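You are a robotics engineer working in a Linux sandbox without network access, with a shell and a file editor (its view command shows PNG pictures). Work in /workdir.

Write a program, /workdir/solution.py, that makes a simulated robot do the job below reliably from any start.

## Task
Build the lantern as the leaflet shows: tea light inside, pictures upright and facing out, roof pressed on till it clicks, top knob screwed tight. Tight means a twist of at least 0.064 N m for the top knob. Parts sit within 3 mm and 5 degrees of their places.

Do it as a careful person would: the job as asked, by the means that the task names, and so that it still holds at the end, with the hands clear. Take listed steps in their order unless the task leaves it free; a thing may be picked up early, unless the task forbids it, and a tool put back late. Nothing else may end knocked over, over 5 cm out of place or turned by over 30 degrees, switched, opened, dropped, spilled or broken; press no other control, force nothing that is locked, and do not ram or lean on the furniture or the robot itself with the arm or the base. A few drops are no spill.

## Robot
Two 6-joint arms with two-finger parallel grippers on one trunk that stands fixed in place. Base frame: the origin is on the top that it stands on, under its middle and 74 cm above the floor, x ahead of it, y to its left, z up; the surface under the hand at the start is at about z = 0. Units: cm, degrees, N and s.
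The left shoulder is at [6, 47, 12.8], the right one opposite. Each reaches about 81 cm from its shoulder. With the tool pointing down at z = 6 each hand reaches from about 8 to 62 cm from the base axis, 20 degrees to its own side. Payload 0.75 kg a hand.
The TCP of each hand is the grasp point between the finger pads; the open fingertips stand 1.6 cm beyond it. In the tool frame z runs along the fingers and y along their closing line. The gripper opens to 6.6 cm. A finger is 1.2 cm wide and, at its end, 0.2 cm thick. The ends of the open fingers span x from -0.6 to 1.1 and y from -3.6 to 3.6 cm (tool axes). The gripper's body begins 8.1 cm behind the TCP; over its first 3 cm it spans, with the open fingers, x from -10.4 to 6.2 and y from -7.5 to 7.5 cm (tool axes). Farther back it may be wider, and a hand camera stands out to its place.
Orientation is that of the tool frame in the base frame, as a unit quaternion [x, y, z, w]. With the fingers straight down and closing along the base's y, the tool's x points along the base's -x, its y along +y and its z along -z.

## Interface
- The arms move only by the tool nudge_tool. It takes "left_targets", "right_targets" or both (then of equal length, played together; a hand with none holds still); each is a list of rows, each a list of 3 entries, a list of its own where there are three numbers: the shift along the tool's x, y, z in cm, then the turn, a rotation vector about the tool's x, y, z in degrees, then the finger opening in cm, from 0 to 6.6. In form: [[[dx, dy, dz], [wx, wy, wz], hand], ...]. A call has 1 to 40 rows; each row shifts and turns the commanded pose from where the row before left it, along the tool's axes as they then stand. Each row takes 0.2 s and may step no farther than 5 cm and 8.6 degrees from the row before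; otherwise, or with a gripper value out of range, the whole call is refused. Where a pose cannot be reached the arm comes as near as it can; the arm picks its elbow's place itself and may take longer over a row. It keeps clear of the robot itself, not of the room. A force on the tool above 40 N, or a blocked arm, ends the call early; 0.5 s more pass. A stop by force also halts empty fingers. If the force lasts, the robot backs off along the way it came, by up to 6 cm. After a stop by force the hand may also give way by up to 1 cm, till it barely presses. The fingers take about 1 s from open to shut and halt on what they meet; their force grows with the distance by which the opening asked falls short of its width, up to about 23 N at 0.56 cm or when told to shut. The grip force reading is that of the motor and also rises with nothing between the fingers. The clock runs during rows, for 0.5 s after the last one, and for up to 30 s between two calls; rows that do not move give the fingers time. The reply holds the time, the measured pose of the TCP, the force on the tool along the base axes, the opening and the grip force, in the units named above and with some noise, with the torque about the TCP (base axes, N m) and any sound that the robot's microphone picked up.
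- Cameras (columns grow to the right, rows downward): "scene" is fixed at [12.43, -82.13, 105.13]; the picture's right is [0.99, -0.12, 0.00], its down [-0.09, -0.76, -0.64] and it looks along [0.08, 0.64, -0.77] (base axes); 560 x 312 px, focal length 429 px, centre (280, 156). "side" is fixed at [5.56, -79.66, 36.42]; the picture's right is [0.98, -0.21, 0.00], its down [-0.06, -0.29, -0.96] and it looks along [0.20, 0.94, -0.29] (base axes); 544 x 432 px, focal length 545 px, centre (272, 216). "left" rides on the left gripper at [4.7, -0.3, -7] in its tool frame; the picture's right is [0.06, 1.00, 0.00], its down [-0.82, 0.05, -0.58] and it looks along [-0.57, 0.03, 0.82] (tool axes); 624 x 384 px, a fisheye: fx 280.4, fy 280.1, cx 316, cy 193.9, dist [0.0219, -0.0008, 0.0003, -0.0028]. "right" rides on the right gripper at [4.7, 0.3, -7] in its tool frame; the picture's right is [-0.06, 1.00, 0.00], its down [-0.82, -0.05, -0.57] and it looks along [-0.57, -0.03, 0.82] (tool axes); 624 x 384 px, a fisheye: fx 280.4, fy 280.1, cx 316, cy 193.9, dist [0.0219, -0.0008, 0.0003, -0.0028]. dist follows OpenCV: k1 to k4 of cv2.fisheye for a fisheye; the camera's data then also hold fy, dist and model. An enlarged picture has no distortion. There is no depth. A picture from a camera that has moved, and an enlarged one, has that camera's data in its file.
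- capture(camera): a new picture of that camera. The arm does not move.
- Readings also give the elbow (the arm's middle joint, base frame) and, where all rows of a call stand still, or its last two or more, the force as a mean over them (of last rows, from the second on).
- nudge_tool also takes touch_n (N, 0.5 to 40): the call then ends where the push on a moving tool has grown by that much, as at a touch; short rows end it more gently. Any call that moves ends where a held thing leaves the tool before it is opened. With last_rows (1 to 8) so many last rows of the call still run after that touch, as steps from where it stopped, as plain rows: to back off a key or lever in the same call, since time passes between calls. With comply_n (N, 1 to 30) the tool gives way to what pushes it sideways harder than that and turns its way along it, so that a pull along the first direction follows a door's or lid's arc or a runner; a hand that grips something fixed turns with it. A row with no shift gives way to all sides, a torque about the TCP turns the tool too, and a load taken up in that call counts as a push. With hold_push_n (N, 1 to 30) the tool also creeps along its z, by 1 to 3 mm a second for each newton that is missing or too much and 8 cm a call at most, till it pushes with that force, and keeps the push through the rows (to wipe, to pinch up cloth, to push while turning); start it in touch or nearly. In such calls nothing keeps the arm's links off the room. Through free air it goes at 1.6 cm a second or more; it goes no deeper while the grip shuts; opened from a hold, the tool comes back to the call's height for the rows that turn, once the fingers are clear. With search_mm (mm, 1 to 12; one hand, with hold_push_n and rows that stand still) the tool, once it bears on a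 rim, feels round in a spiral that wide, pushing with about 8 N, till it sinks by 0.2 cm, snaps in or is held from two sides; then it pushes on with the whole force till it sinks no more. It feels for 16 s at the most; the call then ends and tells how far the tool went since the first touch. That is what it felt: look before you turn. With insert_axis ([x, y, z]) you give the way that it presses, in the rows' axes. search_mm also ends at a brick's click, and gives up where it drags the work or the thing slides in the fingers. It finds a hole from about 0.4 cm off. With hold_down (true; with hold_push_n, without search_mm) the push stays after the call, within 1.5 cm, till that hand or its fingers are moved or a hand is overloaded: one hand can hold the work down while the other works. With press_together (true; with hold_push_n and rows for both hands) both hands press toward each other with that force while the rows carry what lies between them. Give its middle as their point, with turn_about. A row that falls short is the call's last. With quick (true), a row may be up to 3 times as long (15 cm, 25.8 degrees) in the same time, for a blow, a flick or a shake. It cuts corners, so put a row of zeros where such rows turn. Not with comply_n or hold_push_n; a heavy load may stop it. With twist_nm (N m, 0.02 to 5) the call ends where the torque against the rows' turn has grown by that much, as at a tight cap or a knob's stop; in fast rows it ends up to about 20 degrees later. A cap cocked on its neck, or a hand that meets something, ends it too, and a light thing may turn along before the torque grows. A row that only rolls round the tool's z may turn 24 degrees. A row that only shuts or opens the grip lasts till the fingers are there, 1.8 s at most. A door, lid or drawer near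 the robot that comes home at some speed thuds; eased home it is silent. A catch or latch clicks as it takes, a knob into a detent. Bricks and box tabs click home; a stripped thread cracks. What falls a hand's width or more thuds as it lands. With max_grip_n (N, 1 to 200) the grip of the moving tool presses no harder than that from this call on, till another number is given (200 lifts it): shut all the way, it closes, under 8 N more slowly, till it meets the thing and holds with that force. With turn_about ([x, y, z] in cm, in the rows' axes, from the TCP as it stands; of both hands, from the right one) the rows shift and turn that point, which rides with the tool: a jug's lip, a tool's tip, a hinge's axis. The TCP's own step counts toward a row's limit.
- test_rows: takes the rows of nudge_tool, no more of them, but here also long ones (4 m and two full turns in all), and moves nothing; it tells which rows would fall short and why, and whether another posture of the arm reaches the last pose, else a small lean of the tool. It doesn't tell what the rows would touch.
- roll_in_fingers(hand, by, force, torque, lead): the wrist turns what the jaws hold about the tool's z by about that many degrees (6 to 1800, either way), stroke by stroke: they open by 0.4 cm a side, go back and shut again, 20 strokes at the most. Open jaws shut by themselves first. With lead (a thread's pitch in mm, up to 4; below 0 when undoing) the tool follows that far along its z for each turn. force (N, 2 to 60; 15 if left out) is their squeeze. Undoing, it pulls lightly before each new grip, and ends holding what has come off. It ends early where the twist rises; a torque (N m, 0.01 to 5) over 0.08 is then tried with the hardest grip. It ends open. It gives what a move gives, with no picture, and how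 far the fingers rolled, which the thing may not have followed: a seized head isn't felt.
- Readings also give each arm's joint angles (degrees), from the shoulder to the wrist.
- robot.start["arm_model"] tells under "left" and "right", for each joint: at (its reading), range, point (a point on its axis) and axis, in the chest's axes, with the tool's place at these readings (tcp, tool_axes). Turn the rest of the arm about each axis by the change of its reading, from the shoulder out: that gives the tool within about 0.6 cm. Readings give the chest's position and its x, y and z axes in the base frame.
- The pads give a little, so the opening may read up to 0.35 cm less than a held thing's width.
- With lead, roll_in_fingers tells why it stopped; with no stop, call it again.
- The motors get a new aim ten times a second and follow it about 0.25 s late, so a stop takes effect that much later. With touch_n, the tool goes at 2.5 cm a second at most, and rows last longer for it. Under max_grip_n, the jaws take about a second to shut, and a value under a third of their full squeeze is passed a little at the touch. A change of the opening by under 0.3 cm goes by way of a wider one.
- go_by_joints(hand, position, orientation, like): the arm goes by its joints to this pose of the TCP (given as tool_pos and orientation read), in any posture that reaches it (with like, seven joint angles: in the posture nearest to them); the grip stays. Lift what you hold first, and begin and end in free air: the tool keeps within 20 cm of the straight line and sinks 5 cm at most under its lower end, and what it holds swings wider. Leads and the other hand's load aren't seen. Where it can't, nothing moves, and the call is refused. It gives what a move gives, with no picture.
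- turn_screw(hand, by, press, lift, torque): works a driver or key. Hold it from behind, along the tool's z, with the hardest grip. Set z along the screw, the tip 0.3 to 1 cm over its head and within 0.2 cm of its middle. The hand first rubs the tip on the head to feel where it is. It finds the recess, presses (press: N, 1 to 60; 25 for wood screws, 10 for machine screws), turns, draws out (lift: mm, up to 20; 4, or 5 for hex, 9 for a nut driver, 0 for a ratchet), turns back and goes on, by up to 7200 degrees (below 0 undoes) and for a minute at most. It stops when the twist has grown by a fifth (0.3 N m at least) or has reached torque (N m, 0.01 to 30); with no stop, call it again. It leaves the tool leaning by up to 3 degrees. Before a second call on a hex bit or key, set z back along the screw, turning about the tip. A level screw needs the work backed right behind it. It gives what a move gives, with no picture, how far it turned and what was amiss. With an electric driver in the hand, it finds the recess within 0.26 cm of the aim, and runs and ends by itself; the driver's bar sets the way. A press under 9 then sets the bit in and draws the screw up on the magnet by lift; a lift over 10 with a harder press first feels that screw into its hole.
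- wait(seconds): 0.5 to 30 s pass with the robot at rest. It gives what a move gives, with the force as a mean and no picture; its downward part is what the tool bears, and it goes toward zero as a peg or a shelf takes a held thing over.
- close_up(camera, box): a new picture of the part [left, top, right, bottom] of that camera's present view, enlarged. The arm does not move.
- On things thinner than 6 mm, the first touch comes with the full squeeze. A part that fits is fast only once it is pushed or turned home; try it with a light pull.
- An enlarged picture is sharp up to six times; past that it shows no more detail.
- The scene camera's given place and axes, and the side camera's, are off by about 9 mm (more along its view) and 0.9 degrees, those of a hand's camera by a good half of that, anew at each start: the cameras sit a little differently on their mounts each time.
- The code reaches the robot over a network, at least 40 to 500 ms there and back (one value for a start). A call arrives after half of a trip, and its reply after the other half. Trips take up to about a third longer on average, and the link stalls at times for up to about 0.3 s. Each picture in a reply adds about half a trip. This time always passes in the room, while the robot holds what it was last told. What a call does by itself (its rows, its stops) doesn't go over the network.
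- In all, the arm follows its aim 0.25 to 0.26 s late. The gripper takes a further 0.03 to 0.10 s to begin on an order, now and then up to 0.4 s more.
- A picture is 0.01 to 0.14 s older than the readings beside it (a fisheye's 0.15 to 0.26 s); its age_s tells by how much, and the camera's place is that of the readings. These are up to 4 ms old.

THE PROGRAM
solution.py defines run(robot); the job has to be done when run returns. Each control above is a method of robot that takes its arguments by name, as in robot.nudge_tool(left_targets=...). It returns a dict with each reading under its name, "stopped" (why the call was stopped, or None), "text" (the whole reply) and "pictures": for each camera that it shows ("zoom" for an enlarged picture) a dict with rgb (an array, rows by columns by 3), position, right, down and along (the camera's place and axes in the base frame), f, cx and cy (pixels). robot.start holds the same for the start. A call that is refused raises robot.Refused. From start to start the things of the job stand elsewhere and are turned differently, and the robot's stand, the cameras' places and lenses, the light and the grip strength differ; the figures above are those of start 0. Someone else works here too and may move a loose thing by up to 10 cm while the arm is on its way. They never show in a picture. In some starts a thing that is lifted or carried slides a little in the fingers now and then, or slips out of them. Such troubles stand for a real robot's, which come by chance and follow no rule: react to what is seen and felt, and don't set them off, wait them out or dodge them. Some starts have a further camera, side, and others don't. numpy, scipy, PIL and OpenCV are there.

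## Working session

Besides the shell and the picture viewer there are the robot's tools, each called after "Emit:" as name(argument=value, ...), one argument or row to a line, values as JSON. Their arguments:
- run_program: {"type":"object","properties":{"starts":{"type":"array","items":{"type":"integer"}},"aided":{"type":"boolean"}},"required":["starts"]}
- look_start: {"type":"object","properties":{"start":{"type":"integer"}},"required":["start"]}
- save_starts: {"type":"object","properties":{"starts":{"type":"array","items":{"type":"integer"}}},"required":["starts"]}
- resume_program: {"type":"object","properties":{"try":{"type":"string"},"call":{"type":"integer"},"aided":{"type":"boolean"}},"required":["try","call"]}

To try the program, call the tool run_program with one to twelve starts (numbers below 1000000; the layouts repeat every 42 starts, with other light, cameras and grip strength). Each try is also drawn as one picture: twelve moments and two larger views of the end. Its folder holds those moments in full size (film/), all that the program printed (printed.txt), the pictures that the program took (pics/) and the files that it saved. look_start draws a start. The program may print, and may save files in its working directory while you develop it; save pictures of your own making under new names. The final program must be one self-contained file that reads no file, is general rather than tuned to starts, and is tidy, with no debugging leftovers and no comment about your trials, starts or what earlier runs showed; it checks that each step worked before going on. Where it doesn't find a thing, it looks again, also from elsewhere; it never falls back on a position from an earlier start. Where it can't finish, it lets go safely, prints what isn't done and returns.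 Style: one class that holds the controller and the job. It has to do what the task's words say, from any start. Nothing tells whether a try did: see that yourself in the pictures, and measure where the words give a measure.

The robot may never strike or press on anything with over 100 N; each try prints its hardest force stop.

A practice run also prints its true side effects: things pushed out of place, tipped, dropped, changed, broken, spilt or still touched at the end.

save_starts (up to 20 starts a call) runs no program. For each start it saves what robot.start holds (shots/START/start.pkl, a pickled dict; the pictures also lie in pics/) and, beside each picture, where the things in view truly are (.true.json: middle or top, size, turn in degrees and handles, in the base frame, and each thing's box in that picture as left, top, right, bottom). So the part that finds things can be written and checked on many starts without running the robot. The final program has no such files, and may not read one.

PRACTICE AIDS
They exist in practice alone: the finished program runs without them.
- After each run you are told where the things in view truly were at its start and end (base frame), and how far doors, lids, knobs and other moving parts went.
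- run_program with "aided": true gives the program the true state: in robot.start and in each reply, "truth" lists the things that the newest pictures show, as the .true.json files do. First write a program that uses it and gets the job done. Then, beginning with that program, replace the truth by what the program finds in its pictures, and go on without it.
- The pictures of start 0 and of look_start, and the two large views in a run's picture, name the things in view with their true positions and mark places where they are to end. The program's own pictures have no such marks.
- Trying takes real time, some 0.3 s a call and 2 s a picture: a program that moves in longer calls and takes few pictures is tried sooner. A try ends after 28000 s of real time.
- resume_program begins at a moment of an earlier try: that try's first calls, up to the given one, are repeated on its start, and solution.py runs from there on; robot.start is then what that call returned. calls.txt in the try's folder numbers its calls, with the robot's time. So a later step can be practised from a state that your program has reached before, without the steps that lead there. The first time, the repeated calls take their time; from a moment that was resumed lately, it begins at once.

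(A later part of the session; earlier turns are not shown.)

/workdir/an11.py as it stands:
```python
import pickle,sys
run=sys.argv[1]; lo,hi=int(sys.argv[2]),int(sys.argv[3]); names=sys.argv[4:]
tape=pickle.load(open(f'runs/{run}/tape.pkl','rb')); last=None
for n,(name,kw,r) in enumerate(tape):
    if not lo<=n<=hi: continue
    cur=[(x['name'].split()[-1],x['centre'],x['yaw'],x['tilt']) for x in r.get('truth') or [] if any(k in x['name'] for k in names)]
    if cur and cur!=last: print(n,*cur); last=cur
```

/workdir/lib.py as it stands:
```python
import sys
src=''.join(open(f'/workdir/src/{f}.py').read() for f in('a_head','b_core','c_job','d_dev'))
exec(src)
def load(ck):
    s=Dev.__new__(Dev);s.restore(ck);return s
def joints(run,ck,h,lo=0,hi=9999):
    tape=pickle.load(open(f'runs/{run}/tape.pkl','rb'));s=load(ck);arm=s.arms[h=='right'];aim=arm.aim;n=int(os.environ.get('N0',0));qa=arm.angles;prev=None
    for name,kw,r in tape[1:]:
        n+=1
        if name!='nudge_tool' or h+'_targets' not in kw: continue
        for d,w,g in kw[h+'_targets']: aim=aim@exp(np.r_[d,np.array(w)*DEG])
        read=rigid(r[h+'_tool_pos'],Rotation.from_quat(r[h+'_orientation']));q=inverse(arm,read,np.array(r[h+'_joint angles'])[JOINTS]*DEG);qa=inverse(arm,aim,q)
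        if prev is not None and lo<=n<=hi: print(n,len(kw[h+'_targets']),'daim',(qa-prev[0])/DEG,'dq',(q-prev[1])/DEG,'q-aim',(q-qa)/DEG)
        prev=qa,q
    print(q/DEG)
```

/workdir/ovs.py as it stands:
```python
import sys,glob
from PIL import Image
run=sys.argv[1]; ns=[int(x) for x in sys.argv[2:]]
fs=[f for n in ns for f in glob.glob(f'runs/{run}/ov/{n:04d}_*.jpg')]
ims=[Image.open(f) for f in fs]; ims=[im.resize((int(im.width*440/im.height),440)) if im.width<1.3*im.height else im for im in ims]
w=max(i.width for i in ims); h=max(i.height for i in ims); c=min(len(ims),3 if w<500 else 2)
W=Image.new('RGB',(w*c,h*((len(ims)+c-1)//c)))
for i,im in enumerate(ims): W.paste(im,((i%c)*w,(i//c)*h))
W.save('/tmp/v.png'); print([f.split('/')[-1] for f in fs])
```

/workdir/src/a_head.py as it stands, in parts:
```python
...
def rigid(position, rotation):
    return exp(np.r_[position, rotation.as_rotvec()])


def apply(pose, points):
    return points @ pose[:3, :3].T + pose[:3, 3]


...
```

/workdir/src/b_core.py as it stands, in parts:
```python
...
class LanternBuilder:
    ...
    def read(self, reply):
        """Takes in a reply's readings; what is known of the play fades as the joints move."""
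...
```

```bash
cd /workdir && cat /tmp/bash_jobs.1000/498dabb7463d/stdout /tmp/bash_jobs.1000/498dabb7463d/stderr; python3 an11.py 032_start19 178 186 panel; sed -n 122,141p runs/032_start31/log.txt | cut -c1-150
```

```text
== V0 19 runs; unframed []
  frame     worker  330 NO 14 sup [0.42 0.55 0.71] chi [ 1.  5.  9. 28.]
  frame     watcher 385 NO 2 sup [0.57 0.67 0.82] chi [ 3. 13. 29. 43.]
  tea light worker  110 NO 2 sup [0.69 0.77 0.91] chi [ 1.  2. 12. 38.]
  tea light watcher 57 NO 15 sup [0.14 0.22 0.81] chi [ 9. 37. 49. 49.]
  panel     worker  465 NO 0 sup [0.81 0.89 0.98] chi [ 1.  3.  6. 17.]
  panel     watcher 263 NO 18 sup [0.24 0.42 0.73] chi [ 0.  4. 20. 39.]
  roof      worker  96 NO 0 sup [0.82 0.92 0.99] chi [ 1.  3. 10. 28.]
  roof      watcher 58 NO 3 sup [0.53 0.66 0.8 ] chi [ 1.  3. 33. 69.]
  top knob  worker  55 NO 0 sup [0.63 0.73 0.85] chi [0. 3. 9. 9.]
  top knob  watcher 13 NO 1 sup [0.36 0.58 0.76] chi [2. 4. 6. 6.]
  ERR tea light held 40 median [-0.037 -0.     0.085] xy [0.068 0.258 0.336] z [0.035 0.087 0.245]
  ERR tea light free 17 median [-0.069 -0.025  0.066] xy [0.064 0.127 0.2  ] z [0.041 0.06  0.216]
  ERR panel     held 203 median [-0.007 -0.007  0.099] xy [0.066 0.114 0.633] z [0.035 0.074 0.65 ]
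  ERR panel     free 66 median [-0.02   0.013  0.015] xy [0.067 0.136 0.466] z [0.013 0.056 0.642]
  ERR roof      held 30 median [-0.08  -0.031  0.149] xy [0.065 0.177 0.806] z [0.024 0.112 0.621]
  ERR roof      free 14 median [-0.062  0.015  0.095] xy [0.034 0.072 0.09 ] z [0.018 0.039 0.066]
== V1 19 runs; unframed []
  frame     worker  330 NO 13 sup [0.41 0.57 0.71] chi [ 0.  1.  7. 10.]
  frame     watcher 385 NO 0 sup [0.58 0.66 0.81] chi [ 0.  2.  6. 13.]
  tea light worker  110 NO 2 sup [0.65 0.77 0.91] chi [ 1.  3. 21. 38.]
  tea light watcher 57 NO 13 sup [0.16 0.2  0.84] chi [ 5. 31. 42. 44.]
  panel     worker  467 NO 0 sup [0.79 0.89 0.98] chi [0. 2. 5. 9.]
  panel     watcher 263 NO 14 sup [0.25 0.44 0.74] chi [ 0.  3. 15. 25.]
  roof      worker  96 NO 0 sup [0.8  0.92 0.99] chi [ 1.  3. 23. 42.]
  roof      watcher 58 NO 2 sup [0.54 0.65 0.8 ] chi [ 1.  4. 43. 89.]
  top knob  worker  55 NO 0 sup [0.63 0.72 0.85] chi [0. 3. 8. 8.]
  top knob  watcher 13 NO 1 sup [0.47 0.58 0.75] chi [2. 4. 5. 5.]
  ERR tea light held 40 median [-0.047  0.017  0.105] xy [0.069 0.25  0.487] z [0.028 0.099 0.243]
  ERR tea light free 17 median [-0.066 -0.04   0.083] xy [0.06  0.108 0.14 ] z [0.023 0.037 0.043]
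  ERR panel     held 203 median [-0.015 -0.017  0.093] xy [0.062 0.111 0.627] z [0.029 0.076 0.976]
  ERR panel     free 66 median [-0.023  0.019  0.001] xy [0.062 0.113 0.475] z [0.008 0.028 0.104]
  ERR roof      held 30 median [-0.039 -0.048  0.147] xy [0.067 0.15  0.913] z [0.035 0.149 0.274]
  ERR roof      free 14 median [-0.042 -0.01   0.054] xy [0.021 0.041 0.047] z [0.019 0.081 0.09 ]
== V2 19 runs; unframed []
  frame     worker  372 NO 11 sup [0.45 0.59 0.73] chi [0. 1. 4. 6.]
  frame     watcher 385 NO 1 sup [0.57 0.63 0.76] chi [0. 2. 4. 6.]
  tea light worker  110 NO 3 sup [0.69 0.77 0.91] chi [ 1.  2. 14. 38.]
  tea light watcher 57 NO 13 sup [0.15 0.22 0.86] chi [ 7. 28. 37. 37.]
  panel     worker  467 NO 0 sup [0.83 0.9  0.98] chi [0. 3. 5. 9.]
  panel     watcher 263 NO 14 sup [0.26 0.44 0.74] chi [ 0.  3. 14. 15.]
  roof      worker  96 NO 0 sup [0.84 0.94 0.99] chi [ 1.  4. 25. 40.]
  roof      watcher 58 NO 1 sup [0.53 0.66 0.8 ] chi [ 1.  6. 12. 13.]
  top knob  worker  55 NO 0 sup [0.63 0.72 0.85] chi [0. 3. 8. 9.]
  top knob  watcher 13 NO 1 sup [0.4  0.58 0.76] chi [2. 3. 4. 4.]
  ERR tea light held 40 median [-0.047  0.009  0.101] xy [0.064 0.222 0.565] z [0.028 0.116 0.158]
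  ERR tea light free 17 median [-0.058 -0.018  0.076] xy [0.052 0.098 0.127] z [0.02  0.042 0.048]
  ERR panel     held 203 median [-0.009 -0.016  0.092] xy [0.058 0.11  0.624] z [0.03  0.077 0.983]
  ERR panel     free 66 median [-0.015  0.02   0.007] xy [0.066 0.106 0.17 ] z [0.008 0.034 0.06 ]
  ERR roof      held 30 median [-0.059 -0.057  0.163] xy [0.06  0.169 0.614] z [0.026 0.094 0.176]
  ERR roof      free 14 median [-0.05   0.008  0.138] xy [0.03  0.057 0.092] z [0.025 0.047 0.066]
tail: option used in invalid context -- 3
178 ('panel', [19.5, 13.8, 8.7], -180.0, 1) ('panel', [23.3, 10.0, 5.8], 90.0, 0) ('panel', [24.5, -5.0, 4.4], -90.0, 0) ('panel', [24.5, -15.0, 4.4], -90.0, 0)
179 ('panel', [19.5, 13.8, 7.8], -180.0, 1) ('panel', [23.3, 10.0, 5.8], 90.0, 0) ('panel', [24.5, -5.0, 4.4], -90.0, 0) ('panel', [24.5, -15.0, 4.4], -90.0, 0)
180 ('panel', [19.5, 13.8, 7.0], -180.0, 1) ('panel', [23.3, 10.0, 5.8], 90.0, 0) ('panel', [24.5, -5.0, 4.4], -90.0, 0) ('panel', [24.5, -15.0, 4.4], -90.0, 0)
181 ('panel', [19.5, 13.9, 6.2], -180.0, 1) ('panel', [23.3, 10.0, 5.8], 90.0, 0) ('panel', [24.5, -5.0, 4.4], -90.0, 0) ('panel', [24.5, -15.0, 4.4], -90.0, 0)
182 ('panel', [19.5, 13.8, 5.8], -180.0, 1) ('panel', [23.3, 10.0, 5.7], 90.0, 0) ('panel', [24.5, -5.0, 4.4], -90.0, 0) ('panel', [24.5, -15.0, 4.4], -90.0, 0)
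183 ('panel', [19.5, 13.8, 5.7], -180.0, 0) ('panel', [23.3, 10.0, 5.7], 90.0, 0) ('panel', [24.5, -5.0, 4.4], -90.0, 0) ('panel', [24.5, -15.0, 4.4], -90.0, 0)
184 ('panel', [19.4, 14.0, 5.9], -180.0, 1) ('panel', [23.3, 10.1, 5.8], 90.0, 1) ('panel', [24.5, -5.0, 4.4], -90.0, 0) ('panel', [24.5, -15.0, 4.4], -90.0, 0)
185 ('panel', [19.4, 14.0, 14.0], -180.0, 1) ('panel', [23.2, 10.1, 5.8], 90.0, 0) ('panel', [24.5, -5.0, 4.4], -90.0, 0) ('panel', [24.5, -15.0, 4.4], -90.0, 0)
186 ('panel', [19.4, 14.0, 14.1], -180.0, 1) ('panel', [23.2, 10.1, 5.8], 90.0, 0) ('panel', [24.5, -5.0, 4.4], -90.0, 0) ('panel', [24.5, -15.0, 4.4], -90.0, 0)
    st[46]  1.00 off [-0.03  0.04  0.93 -0.08  0.07 -0.04] lag [ 0.1  -0.06 -0.1 ] F [-6.8, 19.5, -5.3] 3.55
   ().back_off(); s.truth()
                                           ~~~~~~~~~~~~~~~~^^
     File "solution.py", line 1300, in back_off
       self.lift(arm, min(ceiling - arm.pose[2, 3], 10))
       ~~~~~~~~~^^^^^^^^^^^^^^^^^^^^^^^^^^^^^^^^^^^^^^^^
     File "solution.py", line 1103, in lift
       self.steer(arm, inv(start) @ upright, upright, rise)
       ~~~~~~~~~~^^^^^^^^^^^^^^^^^^^^^^^^^^^^^^^^^^^^^^^^^^
     File "solution.py", line 1442, in steer
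       super().steer(arm, anchor, target, rise, *a); o = s.offset(arm, anchor, target)
       ~~~~~~~~~~~~~^^^^^^^^^^^^^^^^^^^^^^^^^^^^^^^
     File "solution.py", line 903, in steer
       self.move(arm, target @ exp(aim) @ inv(anchor))
       ~~~~~~~~~^^^^^^^^^^^^^^^^^^^^^^^^^^^^^^^^^^^^^^
     File "solution.py", line 848, in move
       raise RuntimeError(f"the {arm.name} arm can't reach")
   RuntimeError: the left arm can't reach
   
Setback: the left arm can't reach
```

```bash
cd /workdir && sed -n 546,582p runs/032_start30/log.txt | cut -c1-150; python3 an11.py 032_start30 311 372 panel frame | awk '{print}' | sed "s/'panel', //g" | cut -c1-210 | sed -n '1~2p' | head -30; python3 ovs.py 032_start30 313 314 322 323 332 333
```

```text
    st[312] -0.95 off [-0.07 -0.03  8.85 -2.5  -0.15  0.14] lag [0.02 0.15 0.98] F [2.4, -11.3, 2.2] 0.17
   m[313] l f751 nest      ok sup 0.83 n 51 chi 0 [ 0.01  0.02 -0.03  0.07  0.09 -0.1 ]
   m[313] l f751 frame     ok sup 0.58 n 268 chi 2 [-0.    0.01 -0.07  0.69  0.68  1.38]
   m[313] l f751 panel     ok sup 0.68 n 39 chi 2 [ 0.11 -0.08 -0.49 -1.72 -0.25 -1.44]
   m[314] r f422 nest      ok sup 0.64 n 198 chi 2 [ 0.01 -0.05  0.04  0.06  0.01 -0.  ]
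   m[314] r f422 frame     ok sup 0.70 n 302 chi 1 [ 0.04  0.07 -0.06 -0.2  -0.15  0.14]
   m[314] r f422 panel     NO sup 0.53 n 56 chi 6 [-0.06  0.82 -0.48  4.21  0.18 -0.07]
   W[314] panel True [-0.02 -0.01  8.8  -2.55 -0.1  -0.19] hand [-0.67 -0.06  7.95] [ -2.78   0.46 -57.23]
    st[315]  0.72 off [-0.05 -0.05  9.54 -0.44  0.15 -0.27] lag [0.   0.17 0.94] F [2.7, -12.1, 1.9] 0.17
    st[316] -0.37 off [-0.02 -0.07  9.15 -0.28 -0.03 -0.01] lag [-0.01  0.14  0.95] F [2.8, -10.5, 3.2] 0.17
    st[317] -0.20 off [-0.08  0.02  8.98  0.37  0.11 -0.15] lag [-0.07  0.13  0.93] F [2.4, -11.5, 2.4] 0.17
    st[318] -0.20 off [-0.07  0.04  8.98  0.37  0.1   0.01] lag [-0.09  0.13  0.73] F [0.1, -2.0, -0.3] 0.17
    st[319] -0.20 off [-0.07  0.03  8.98  0.37  0.09  0.17] lag [-0.1   0.12  0.53] F [1.6, -5.8, 1.2] 0.17
    st[320] -0.20 off [-0.07  0.02  8.98  0.37  0.09  0.17] lag [-0.11  0.11  0.33] F [0.3, -4.9, 1.3] 0.17
    st[321] -0.20 off [-0.08  0.04  8.74  0.53  0.09  0.18] lag [-0.13  0.09  0.38] F [1.1, -7.3, 4.2] 0.17
   m[322] l f735 nest      ok sup 0.88 n 89 chi 2 [ 0.03  0.02  0.   -0.23  0.06  0.11]
   m[322] l f735 frame     ok sup 0.61 n 282 chi 1 [ 0.02 -0.03 -0.07  0.51  0.02  0.31]
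   m[322] l f735 panel     ok sup 0.72 n 32 chi 1 [ 0.03 -0.16 -0.26 -1.81 -0.35  0.33]
   m[323] r f423 nest      ok sup 0.65 n 198 chi 1 [ 0.03 -0.06  0.03 -0.07 -0.05  0.07]
   m[323] r f423 frame     ok sup 0.74 n 304 chi 0 [ 0.01  0.12 -0.03  0.03 -0.03  0.03]
   m[323] r f423 panel     NO sup 0.53 n 56 chi 6 [-0.07  0.74 -0.49  4.35  0.78  0.18]
   W[323] panel True [-0.04  0.04  8.74  0.5  -0.06 -0.1 ] hand [-0.69 -0.08  8.01] [ -2.9    0.48 -57.22]
    st[324] -0.30 off [-0.01 -0.04  8.44  0.41 -0.13 -0.09] lag [-0.14  0.01  0.37] F [1.3, -7.3, 2.0] 0.17
    st[325] -0.30 off [-0.06 -0.01  8.43  0.5  -0.06 -0.08] lag [-0.2  -0.04  0.09] F [-0.9, 3.3, -0.4] 0.17
    st[326] -0.30 off [-0.08  0.03  8.4   0.58  0.02 -0.08] lag [-0.22 -0.03 -0.18] F [0.3, -0.8, 4.3] 0.17
    st[327] -0.30 off [-0.07  0.23  8.21  1.06  0.01 -0.14] lag [-0.23  0.11 -0.28] F [1.7, -5.3, 10.2] 0.17
    st[328] -0.30 off [-0.08  0.19  8.18  0.9   0.17 -0.06] lag [-0.26  0.14 -0.53] F [0.3, 2.1, 8.0] 0.17
    st[329] -0.30 off [-0.05  0.07  8.01  0.65  0.1  -0.05] lag [-0.25  0.07 -0.67] F [1.2, -1.9, 9.6] 0.17
    st[330] -0.30 off [-0.05  0.01  7.72  0.4   0.02 -0.04] lag [-0.27  0.04 -0.68] F [0.9, 0.1, 9.2] 0.17
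    st[331] -0.20 off [-0.07  0.01  7.46  0.24  0.02  0.13] lag [-0.31  0.04 -0.62] F [0.6, -0.6, 9.6] 0.17
   m[332] l f699 nest      ok sup 0.97 n 102 chi 1 [-0.02  0.06  0.05 -0.06  0.01  0.09]
   m[332] l f699 frame     NO sup 0.45 n 247 chi 5 [-0.23  0.05 -0.04 -1.13  1.54 -0.26]
   m[332] l f699 panel     NO sup 0.49 n 35 chi 4 [ 0.25  0.28  0.25 -0.52 -5.36  5.47]
   m[333] r f456 nest      ok sup 0.61 n 195 chi 1 [ 0.02 -0.02  0.03  0.07  0.06 -0.  ]
   m[333] r f456 frame     NO sup 0.49 n 284 chi 13 [ 0.09 -0.09  0.23  2.2  -1.79 -0.5 ]
   m[333] r f456 panel     NO sup 0.43 n 53 chi 18 [ 0.74  1.11 -0.36 12.26 -0.3  -2.88]
   Traceback (most recent call last):
311 ([19.5, 8.9, 5.8], -180.0, 0) ([23.3, 5.1, 5.8], 90.0, 0) ([19.6, 1.3, 5.8], 0.0, 0) ([15.8, 4.6, 15.6], -90.0, 1) ('frame', [19.5, 5.1, 5.1], -90.0, 0)
315 ([19.5, 8.9, 5.8], -180.0, 0) ([23.3, 5.1, 5.8], 90.0, 0) ([19.6, 1.3, 5.8], 0.0, 0) ([15.8, 4.5, 14.7], -90.0, 4) ('frame', [19.5, 5.1, 5.1], -90.0, 0)
317 ([19.5, 8.9, 5.8], -180.0, 0) ([23.3, 5.1, 5.8], 90.0, 0) ([19.6, 1.3, 5.8], 0.0, 0) ([15.9, 4.5, 14.2], -90.0, 5) ('frame', [19.5, 5.1, 5.1], -90.0, 0)
321 ([19.5, 8.9, 5.8], -180.0, 0) ([23.3, 5.1, 5.8], 90.0, 0) ([19.6, 1.3, 5.8], 0.0, 0) ([15.8, 4.5, 13.9], -90.0, 5) ('frame', [19.5, 5.1, 5.1], -90.0, 0)
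325 ([19.5, 8.9, 5.8], -180.0, 0) ([23.3, 5.1, 5.8], 90.0, 0) ([19.6, 1.3, 5.8], 0.0, 0) ([15.9, 4.5, 13.6], -90.0, 5) ('frame', [19.5, 5.1, 5.1], -90.0, 0)
328 ([19.5, 8.7, 6.0], -180.0, 2) ([23.3, 4.9, 5.9], 90.0, 2) ([19.6, 1.1, 5.8], 0.0, 2) ([15.9, 4.3, 13.4], -90.0, 6) ('frame', [19.5, 4.9, 5.2], -90.0, 2)
330 ([19.5, 8.4, 6.3], -180.0, 5) ([23.3, 4.7, 6.1], 90.0, 4) ([19.6, 0.8, 5.8], 1.0, 4) ([15.9, 4.2, 13.2], -90.0, 11) ('frame', [19.5, 4.7, 5.4], -90.0, 4)
332 ([19.5, 8.2, 6.6], -180.0, 7) ([23.3, 4.5, 6.2], 90.0, 6) ([19.6, 0.7, 5.8], 0.0, 6) ([15.9, 4.0, 13.0], -90.0, 14) ('frame', [19.5, 4.5, 5.5], -90.0, 6)
334 ([19.5, 8.8, 5.8], -179.0, 0) ([23.3, 5.0, 5.8], 91.0, 0) ([19.5, 1.2, 5.8], 0.0, 0) ([15.8, 4.5, 13.1], -89.0, 13) ('frame', [19.5, 5.0, 5.1], -90.0, 0)
337 ([19.5, 8.8, 5.8], -179.0, 0) ([23.3, 5.0, 5.8], 91.0, 0) ([19.5, 1.2, 5.8], 0.0, 0) ([15.9, 4.3, 16.2], -89.0, 13) ('frame', [19.5, 5.0, 5.1], -90.0, 0)
341 ([19.5, 8.8, 5.8], -179.0, 0) ([23.3, 5.0, 5.8], 91.0, 0) ([19.5, 1.2, 5.8], 0.0, 0) ([16.0, 4.0, 15.6], -89.0, 14) ('frame', [19.5, 5.0, 5.1], -90.0, 0)
343 ([19.5, 8.8, 5.8], -179.0, 0) ([23.3, 5.0, 5.8], 91.0, 0) ([19.5, 1.2, 5.8], 0.0, 0) ([15.8, 3.9, 14.7], -90.0, 14) ('frame', [19.5, 5.0, 5.1], -90.0, 0)
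347 ([19.5, 8.8, 5.8], -179.0, 0) ([23.3, 5.0, 5.8], 91.0, 0) ([19.5, 1.2, 5.8], 0.0, 0) ([15.6, 3.9, 14.2], -90.0, 14) ('frame', [19.5, 5.0, 5.1], -90.0, 0)
349 ([19.5, 8.8, 5.8], -179.0, 0) ([23.3, 5.0, 5.8], 91.0, 0) ([19.5, 1.2, 5.8], 0.0, 0) ([15.6, 3.9, 13.3], -90.0, 14) ('frame', [19.5, 5.0, 5.1], -90.0, 0)
351 ([19.5, 8.7, 5.8], -180.0, 1) ([23.3, 4.9, 5.8], 91.0, 1) ([19.5, 1.1, 5.8], 0.0, 1) ([15.6, 3.8, 13.2], -90.0, 14) ('frame', [19.5, 4.9, 5.1], -90.0, 1)
353 ([19.5, 8.8, 5.8], -180.0, 0) ([23.3, 5.0, 5.8], 91.0, 0) ([19.5, 1.2, 5.8], 0.0, 0) ([15.6, 4.1, 13.9], -90.0, 14) ('frame', [19.5, 5.0, 5.1], -90.0, 0)
357 ([19.5, 8.8, 5.8], -180.0, 0) ([23.3, 5.0, 5.8], 91.0, 0) ([19.5, 1.2, 5.8], 0.0, 0) ([15.7, 3.7, 13.8], -90.0, 15) ('frame', [19.5, 5.0, 5.1], -90.0, 0)
359 ([19.5, 8.8, 5.8], -180.0, 0) ([23.3, 5.0, 5.8], 91.0, 0) ([19.5, 1.2, 5.8], 0.0, 0) ([15.8, 3.7, 13.4], -90.0, 15) ('frame', [19.5, 5.0, 5.1], -90.0, 0)
361 ([19.5, 8.7, 5.9], -180.0, 1) ([23.3, 4.9, 5.8], 90.0, 1) ([19.5, 1.1, 5.8], 0.0, 1) ([15.8, 3.7, 13.2], -90.0, 15) ('frame', [19.5, 4.9, 5.2], -90.0, 1)
363 ([19.5, 8.6, 6.0], -180.0, 2) ([23.3, 4.8, 5.9], 90.0, 2) ([19.5, 1.0, 5.8], 0.0, 2) ([15.8, 3.6, 13.2], -89.0, 17) ('frame', [19.5, 4.8, 5.2], -90.0, 2)
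365 ([19.5, 8.3, 6.4], -180.0, 5) ([23.3, 4.5, 6.1], 90.0, 5) ([19.6, 0.7, 5.8], 0.0, 5) ([15.8, 3.5, 12.9], -89.0, 23) ('frame', [19.6, 4.6, 5.5], -90.0, 5)
367 ([19.5, 7.6, 7.3], -180.0, 12) ([23.3, 3.9, 6.5], 90.0, 12) ([19.6, 0.2, 5.8], 0.0, 12) ([15.7, 3.2, 12.2], -90.0, 33) ('frame', [19.5, 4.1, 5.9], -90.0, 12)
369 ([19.5, 7.7, 7.3], -180.0, 11) ([23.3, 4.0, 6.5], 90.0, 11) ([19.6, 0.3, 5.8], 0.0, 12) ([15.7, 3.2, 12.1], -90.0, 35) ('frame', [19.5, 4.1, 5.9], -90.0, 11)
372 ([19.4, 8.8, 5.8], -180.0, 0) ([23.3, 5.0, 5.8], 91.0, 0) ([19.6, 1.2, 5.8], 1.0, 0) ([15.9, 3.5, 17.3], -90.0, 35) ('frame', [19.5, 5.0, 5.1], -89.0, 0)
['0313_left.jpg', '0314_right.jpg', '0322_left.jpg', '0323_right.jpg', '0332_left.jpg', '0333_right.jpg']
```

View /tmp/v.png

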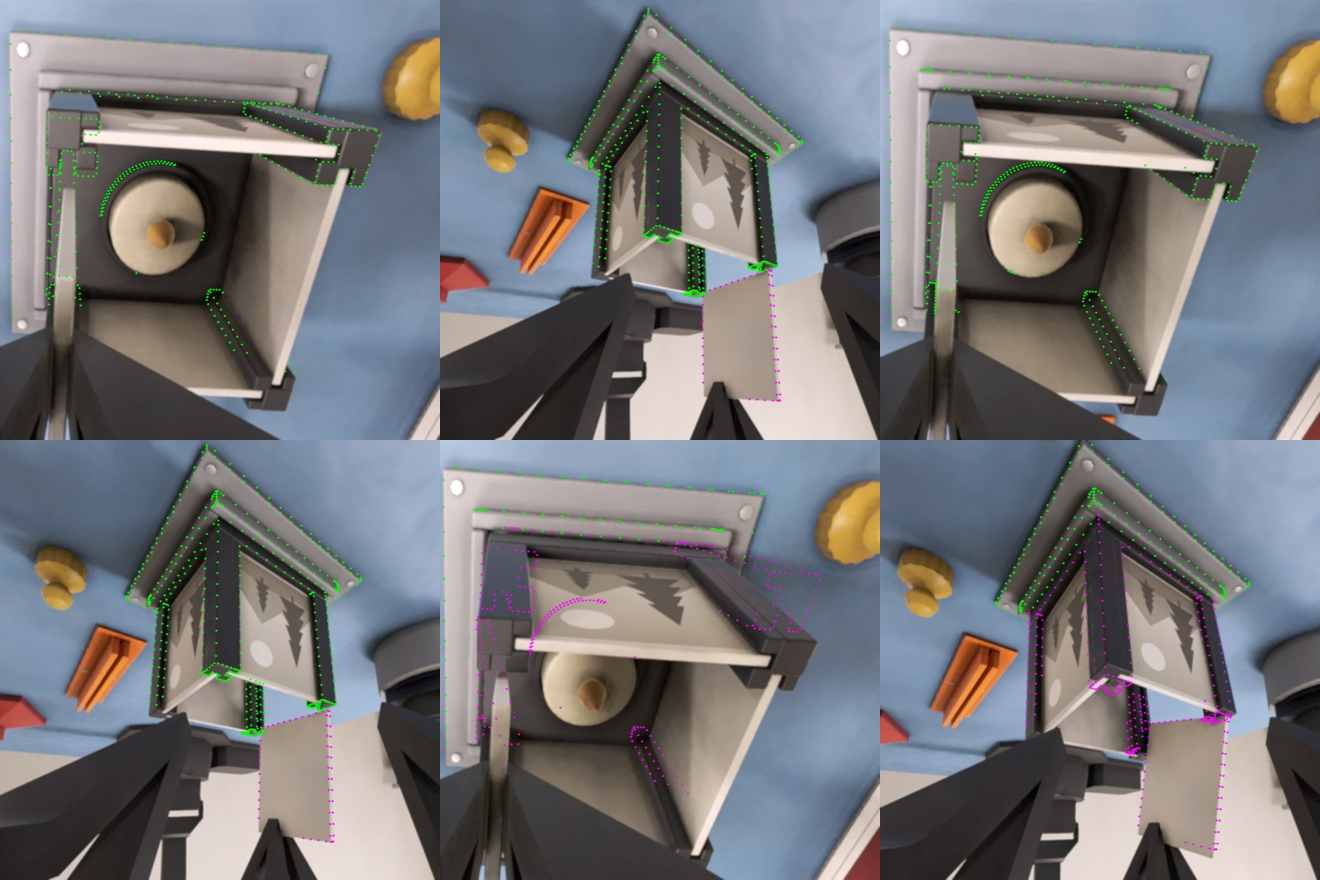

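```bash
cd /workdir && cat > an19.py <<'E'
exec(open('lib.py').read())
import glob
for d in sorted(sum((glob.glob('runs/'+a) for a in sys.argv[1:]),[])):
    tape=pickle.load(open(d+'/tape.pkl','rb')); prev={}; out=[]; grip={'left':6.6,'right':6.6}
    for n,(name,kw,r) in enumerate(tape):
        if name!='nudge_tool': continue
        h='left' if 'left_targets' in kw else 'right'; g=kw[h+'_targets'][-1][2]
        if g>0 or not r.get('truth'): prev.pop(h,None); continue
        T=rigid(r[h+'_tool_pos'],Rotation.from_quat(r[h+'_orientation']))
        c=[t for t in r['truth'] if 'frame' not in t['name'] and 'leaflet' not in t['name'] and 'centre' in t]
        if not c: continue
        t=min(c,key=lambda t:norm(apply(T,np.array([0,0,3.]))-t['centre'])); p=apply(inv(T),np.array(t['centre']))
        if norm(p)>7: continue
        if h in prev and prev[h][1]==t['name']:
            dp=p-prev[h][0]; mv=norm((T-prev[h][3])[:3,3]); dt=t['tilt']-prev[h][2]
            if norm(dp)>0.3+0.035*mv or abs(dt)>=4 and mv<12: out.append(f"{n} {t['name'].split()[-1]} d{dp.round(1)} tilt {prev[h][2]}>{t['tilt']} mv{mv:.0f}")
        prev[h]=p,t['name'],t['tilt'],T
    print(d[5:],'; '.join(out[:8]))
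E
python3 an19.py '031_*' '032_*' | cut -c1-420
```

```text
031_start14 93 panel d[-0.6 -0.7 -0.1] tilt 1>1 mv16; 399 roof d[ 0.  -0.1 -0.4] tilt 0>0 mv0; 400 roof d[ 0.   0.1 -0.3] tilt 0>0 mv0; 425 roof d[ 0.1 -0.3 -0. ] tilt 0>0 mv0; 475 roof d[-0.2  0.3 -0. ] tilt 0>0 mv0
031_start16 91 panel d[2.6 0.5 0. ] tilt 0>1 mv16; 143 panel d[0.3 1.3 0. ] tilt 1>0 mv23; 193 panel d[-2.2  1.   0.1] tilt 0>1 mv13; 346 knob d[0.5 3.  0. ] tilt 2>2 mv21; 347 knob d[-1.6 -1.5 -0. ] tilt 2>0 mv5; 362 roof d[ 0.2  0.8 -0. ] tilt 0>0 mv0; 363 roof d[ 0.6  0.6 -0. ] tilt 0>0 mv0; 364 roof d[ 0.8  0.2 -0. ] tilt 0>0 mv0
031_start19 60 light d[-0. -0. -0.] tilt 6>2 mv1; 132 light d[-0.1  0.   0.1] tilt 1>6 mv3; 141 light d[-0.  -0.  -0.1] tilt 9>2 mv1; 206 light d[0.  0.  0.1] tilt 1>6 mv3; 214 light d[-0.1  0.  -0.1] tilt 9>2 mv1; 240 light d[0.  0.  0.1] tilt 1>6 mv2; 249 light d[-0.1 -0.1 -0.1] tilt 10>2 mv1; 493 light d[0.  0.  0.1] tilt 1>5 mv2
031_start20 88 panel d[-0.8 -0.3 -0.1] tilt 1>1 mv16; 198 panel d[ 0.8 -0.2 -0. ] tilt 1>1 mv14; 401 roof d[-0.  -0.  -0.3] tilt 0>0 mv0; 409 roof d[ 0.1 -0.1 -0.3] tilt 0>0 mv0; 416 roof d[-0.1 -0.3 -0. ] tilt 0>0 mv0; 419 roof d[-0.3  0.2 -0. ] tilt 0>0 mv0; 491 roof d[-0.1  0.3  0. ] tilt 0>0 mv0
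031_start21 197 panel d[-0.4  1.5 -0.1] tilt 1>1 mv15; 351 roof d[ 0.  -0.  -0.3] tilt 0>0 mv0; 356 roof d[ 0.1 -0.  -0.3] tilt 0>0 mv0; 366 roof d[ 0.   0.3 -0. ] tilt 0>0 mv0
031_start22 429 roof d[-0.3  0.1 -0. ] tilt 0>0 mv0
031_start23 88 panel d[-0.5 -0.7  0. ] tilt 1>2 mv15
031_start24 353 roof d[-0.1 -0.2 -0.8] tilt 0>0 mv1; 356 roof d[ 0.1  0.2 -0.3] tilt 0>0 mv0; 361 roof d[ 0.2 -0.1  0.3] tilt 1>0 mv0; 369 roof d[0.1 0.3 0. ] tilt 0>0 mv0
031_start25 39 light d[0.3 2.1 0.1] tilt 2>1 mv20; 40 light d[-0.7 -0.2  0.1] tilt 1>0 mv4; 86 panel d[1.8 0.9 0.3] tilt 1>3 mv16; 193 panel d[-1.1  0.  -0.1] tilt 1>1 mv14; 341 knob d[0.8 0.5 0.6] tilt 2>0 mv23; 376 knob d[-1.7 -1.1  0.1] tilt 1>1 mv22; 388 roof d[-0.  -0.  -0.6] tilt 0>0 mv1; 390 roof d[ 0.1  0.6 -0. ] tilt 0>0 mv0
031_start4 194 panel d[-0.3  1.1 -0.1] tilt 1>1 mv15; 247 panel d[ 1.2 -0.  -0.1] tilt 1>1 mv16; 355 roof d[ 0.2 -0.1 -0.2] tilt 0>0 mv0; 364 roof d[ 0.4 -0.1  0.1] tilt 0>0 mv0; 365 roof d[ 0.3 -0.4  0. ] tilt 0>0 mv0; 366 roof d[ 0.1 -0.5  0. ] tilt 0>0 mv0; 367 roof d[-0.2 -0.4 -0. ] tilt 0>1 mv0; 368 roof d[-0.4 -0.4 -0. ] tilt 1>1 mv0
031_start6 90 panel d[-1.2 -1.3  0.3] tilt 1>3 mv16; 144 panel d[-0.1 -1.3  0.1] tilt 1>1 mv23; 247 panel d[-0.4  1.  -0.1] tilt 1>0 mv15; 382 knob d[ 1.2 -0.2 -0.1] tilt 1>3 mv23; 394 roof d[-0.  -0.1 -0.4] tilt 0>0 mv0; 398 roof d[ 0.1 -0.5 -0. ] tilt 0>0 mv0; 399 roof d[-0.2 -0.3 -0. ] tilt 0>0 mv0; 400 roof d[-0.4 -0.3 -0. ] tilt 0>0 mv0
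031_start7 87 panel d[-0.5 -1.  -0. ] tilt 1>1 mv16; 91 panel d[-0.1  0.1 -0.1] tilt 1>7 mv2; 94 panel d[-0.1  0.1 -0.1] tilt 7>14 mv1; 100 panel d[ 0.1 -0.2  0.1] tilt 14>3 mv3; 220 panel d[-0.1  1.2 -0.3] tilt 1>1 mv14; 369 roof d[-0.  -0.1 -0.5] tilt 0>0 mv0; 372 roof d[-0.  -0.  -0.3] tilt 0>0 mv0; 378 roof d[ 0.2 -0.3 -0. ] tilt 0>0 mv0
032_start19 93 panel d[ 1.3 -0.5  0.1] tilt 1>1 mv16; 146 panel d[0.2 0.  0.6] tilt 1>4 mv4; 240 panel d[-0.7  0.8  0.1] tilt 2>1 mv15; 393 knob d[0.8 1.  0.4] tilt 1>4 mv20; 394 knob d[-1.  -0.   0.1] tilt 4>1 mv7; 408 roof d[ 0.3  0.3 -0. ] tilt 0>0 mv0; 410 roof d[ 0.4  0.1 -0. ] tilt 0>0 mv0; 412 roof d[ 0.4 -0.1 -0. ] tilt 0>0 mv0
032_start24 389 roof d[-0.2 -0.2 -0.9] tilt 0>0 mv1; 392 roof d[0.5 0.1 0.7] tilt 0>0 mv1; 394 roof d[-0.   0.1 -0.4] tilt 0>0 mv0; 396 roof d[ 0.  -0.1 -0.4] tilt 0>0 mv0; 401 roof d[-0.2  0.1 -0.3] tilt 0>0 mv0; 405 roof d[ 0.2 -0.  -1.2] tilt 0>0 mv1
032_start26 95 panel d[-1.8  0.6  0.1] tilt 1>1 mv16; 398 roof d[-0.1 -0.1 -0.4] tilt 0>0 mv0; 400 roof d[-0.3 -0.4 -0. ] tilt 0>0 mv0; 402 roof d[-0.5 -0.2  0. ] tilt 0>0 mv0; 403 roof d[-0.6  0.1 -0. ] tilt 0>0 mv0; 405 roof d[-0.5  0.4 -0. ] tilt 0>0 mv0; 406 roof d[-0.2  0.6 -0. ] tilt 0>0 mv0; 407 roof d[ 0.1  0.6 -0. ] tilt 0>0 mv0
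032_start27 385 roof d[ 0.   0.  -0.3] tilt 0>0 mv0; 388 roof d[ 0.1 -0.  -0.3] tilt 0>0 mv0
032_start28 301 roof d[-0.1  0.1  0. ] tilt 1>12 mv4; 314 roof d[-0.1  0.1  0.2] tilt 14>2 mv2; 419 roof d[-0.2 -0.3 -0. ] tilt 0>0 mv0
032_start29 101 panel d[-1.4  0.3 -0.1] tilt 1>1 mv16; 265 panel d[-1.1 -0.7 -0.2] tilt 1>1 mv15; 404 knob d[-0.6 -1.2 -0.1] tilt 2>2 mv20; 405 knob d[ 1.   0.4 -0. ] tilt 2>0 mv5; 410 roof d[ 0.  -0.  -0.7] tilt 0>0 mv1; 416 roof d[-0.3 -0.2  0. ] tilt 0>0 mv0; 418 roof d[-0.5 -0.1 -0. ] tilt 0>1 mv0; 420 roof d[-0.4  0.1 -0. ] tilt 1>1 mv0
032_start30 199 panel d[-0.7  0.8 -0.2] tilt 1>1 mv15; 365 panel d[-0.3  0.1 -0.3] tilt 17>23 mv1; 366 panel d[-0.2 -0.  -0.3] tilt 23>30 mv1; 390 panel d[-0.1  0.  -0.2] tilt 35>39 mv0; 467 panel d[ 0.1 -0.  -0. ] tilt 40>35 mv1; 609 roof d[-0.  -0.2 -0.4] tilt 0>0 mv0
032_start31 136 light d[ 0.1 -0.1 -0.4] tilt 0>0 mv0; 146 light d[ 0.5 -0.  -0.1] tilt 1>19 mv1; 149 light d[ 0.5 -0.1 -0.4] tilt 19>32 mv7; 151 light d[-0.  0.  0.] tilt 30>25 mv5; 169 light d[-0.1 -0.1 -0.1] tilt 32>28 mv0
032_start32 87 panel d[-1.  -0.8 -0.2] tilt 1>0 mv16; 196 panel d[0.9 0.  0.2] tilt 1>0 mv15; 305 roof d[ 1.1  0.3 -0.1] tilt 1>0 mv23; 390 roof d[ 0.   0.  -0.3] tilt 0>0 mv0; 400 roof d[ 0.1  0.  -0.3] tilt 0>0 mv0; 401 roof d[ 0.1 -0.3 -0. ] tilt 0>0 mv0; 403 roof d[-0.  -0.4 -0. ] tilt 0>0 mv0; 404 roof d[-0.3 -0.3 -0. ] tilt 0>0 mv0
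032_start33 92 panel d[1.  1.7 0.1] tilt 1>1 mv16; 146 panel d[-0.4  1.1 -0. ] tilt 1>1 mv23; 312 roof d[-0.   0.1  0.4] tilt 0>0 mv0; 393 roof d[ 0.1  0.  -0.4] tilt 0>0 mv0; 396 roof d[-0.   0.1 -0.3] tilt 0>0 mv0; 397 roof d[ 0.1  0.  -0.4] tilt 0>0 mv0; 400 roof d[-0.3  0.5  0. ] tilt 0>0 mv0; 402 roof d[-0.   0.5  0. ] tilt 0>0 mv0
032_start34 87 panel d[ 1.6 -0.3 -0.1] tilt 0>1 mv16; 193 panel d[-1.   1.   0.2] tilt 1>1 mv14; 351 roof d[ 0.   0.  -0.4] tilt 0>0 mv0; 356 roof d[ 0.1 -0.1 -0.5] tilt 0>0 mv0; 357 roof d[-0.1  0.1 -0.3] tilt 0>0 mv0; 359 roof d[ 0.3  0.4 -0. ] tilt 0>0 mv0; 361 roof d[ 0.5  0.1 -0. ] tilt 0>0 mv0; 363 roof d[ 0.5 -0.1 -0. ] tilt 0>0 mv0
032_start35 245 panel d[-0.5 -1.3  0. ] tilt 0>1 mv15; 302 roof d[-0.1  0.   0. ] tilt 1>13 mv4; 313 roof d[ 0.1 -0.  -0. ] tilt 7>2 mv1; 361 roof d[-0.   0.1 -0.7] tilt 0>0 mv1; 364 roof d[-0.   0.1 -0.3] tilt 0>0 mv0; 367 roof d[-0.5  0.5 -0. ] tilt 0>0 mv0; 369 roof d[-0.   0.6  0. ] tilt 0>1 mv0; 371 roof d[ 0.2  0.6 -0. ] tilt 1>1 mv0
```

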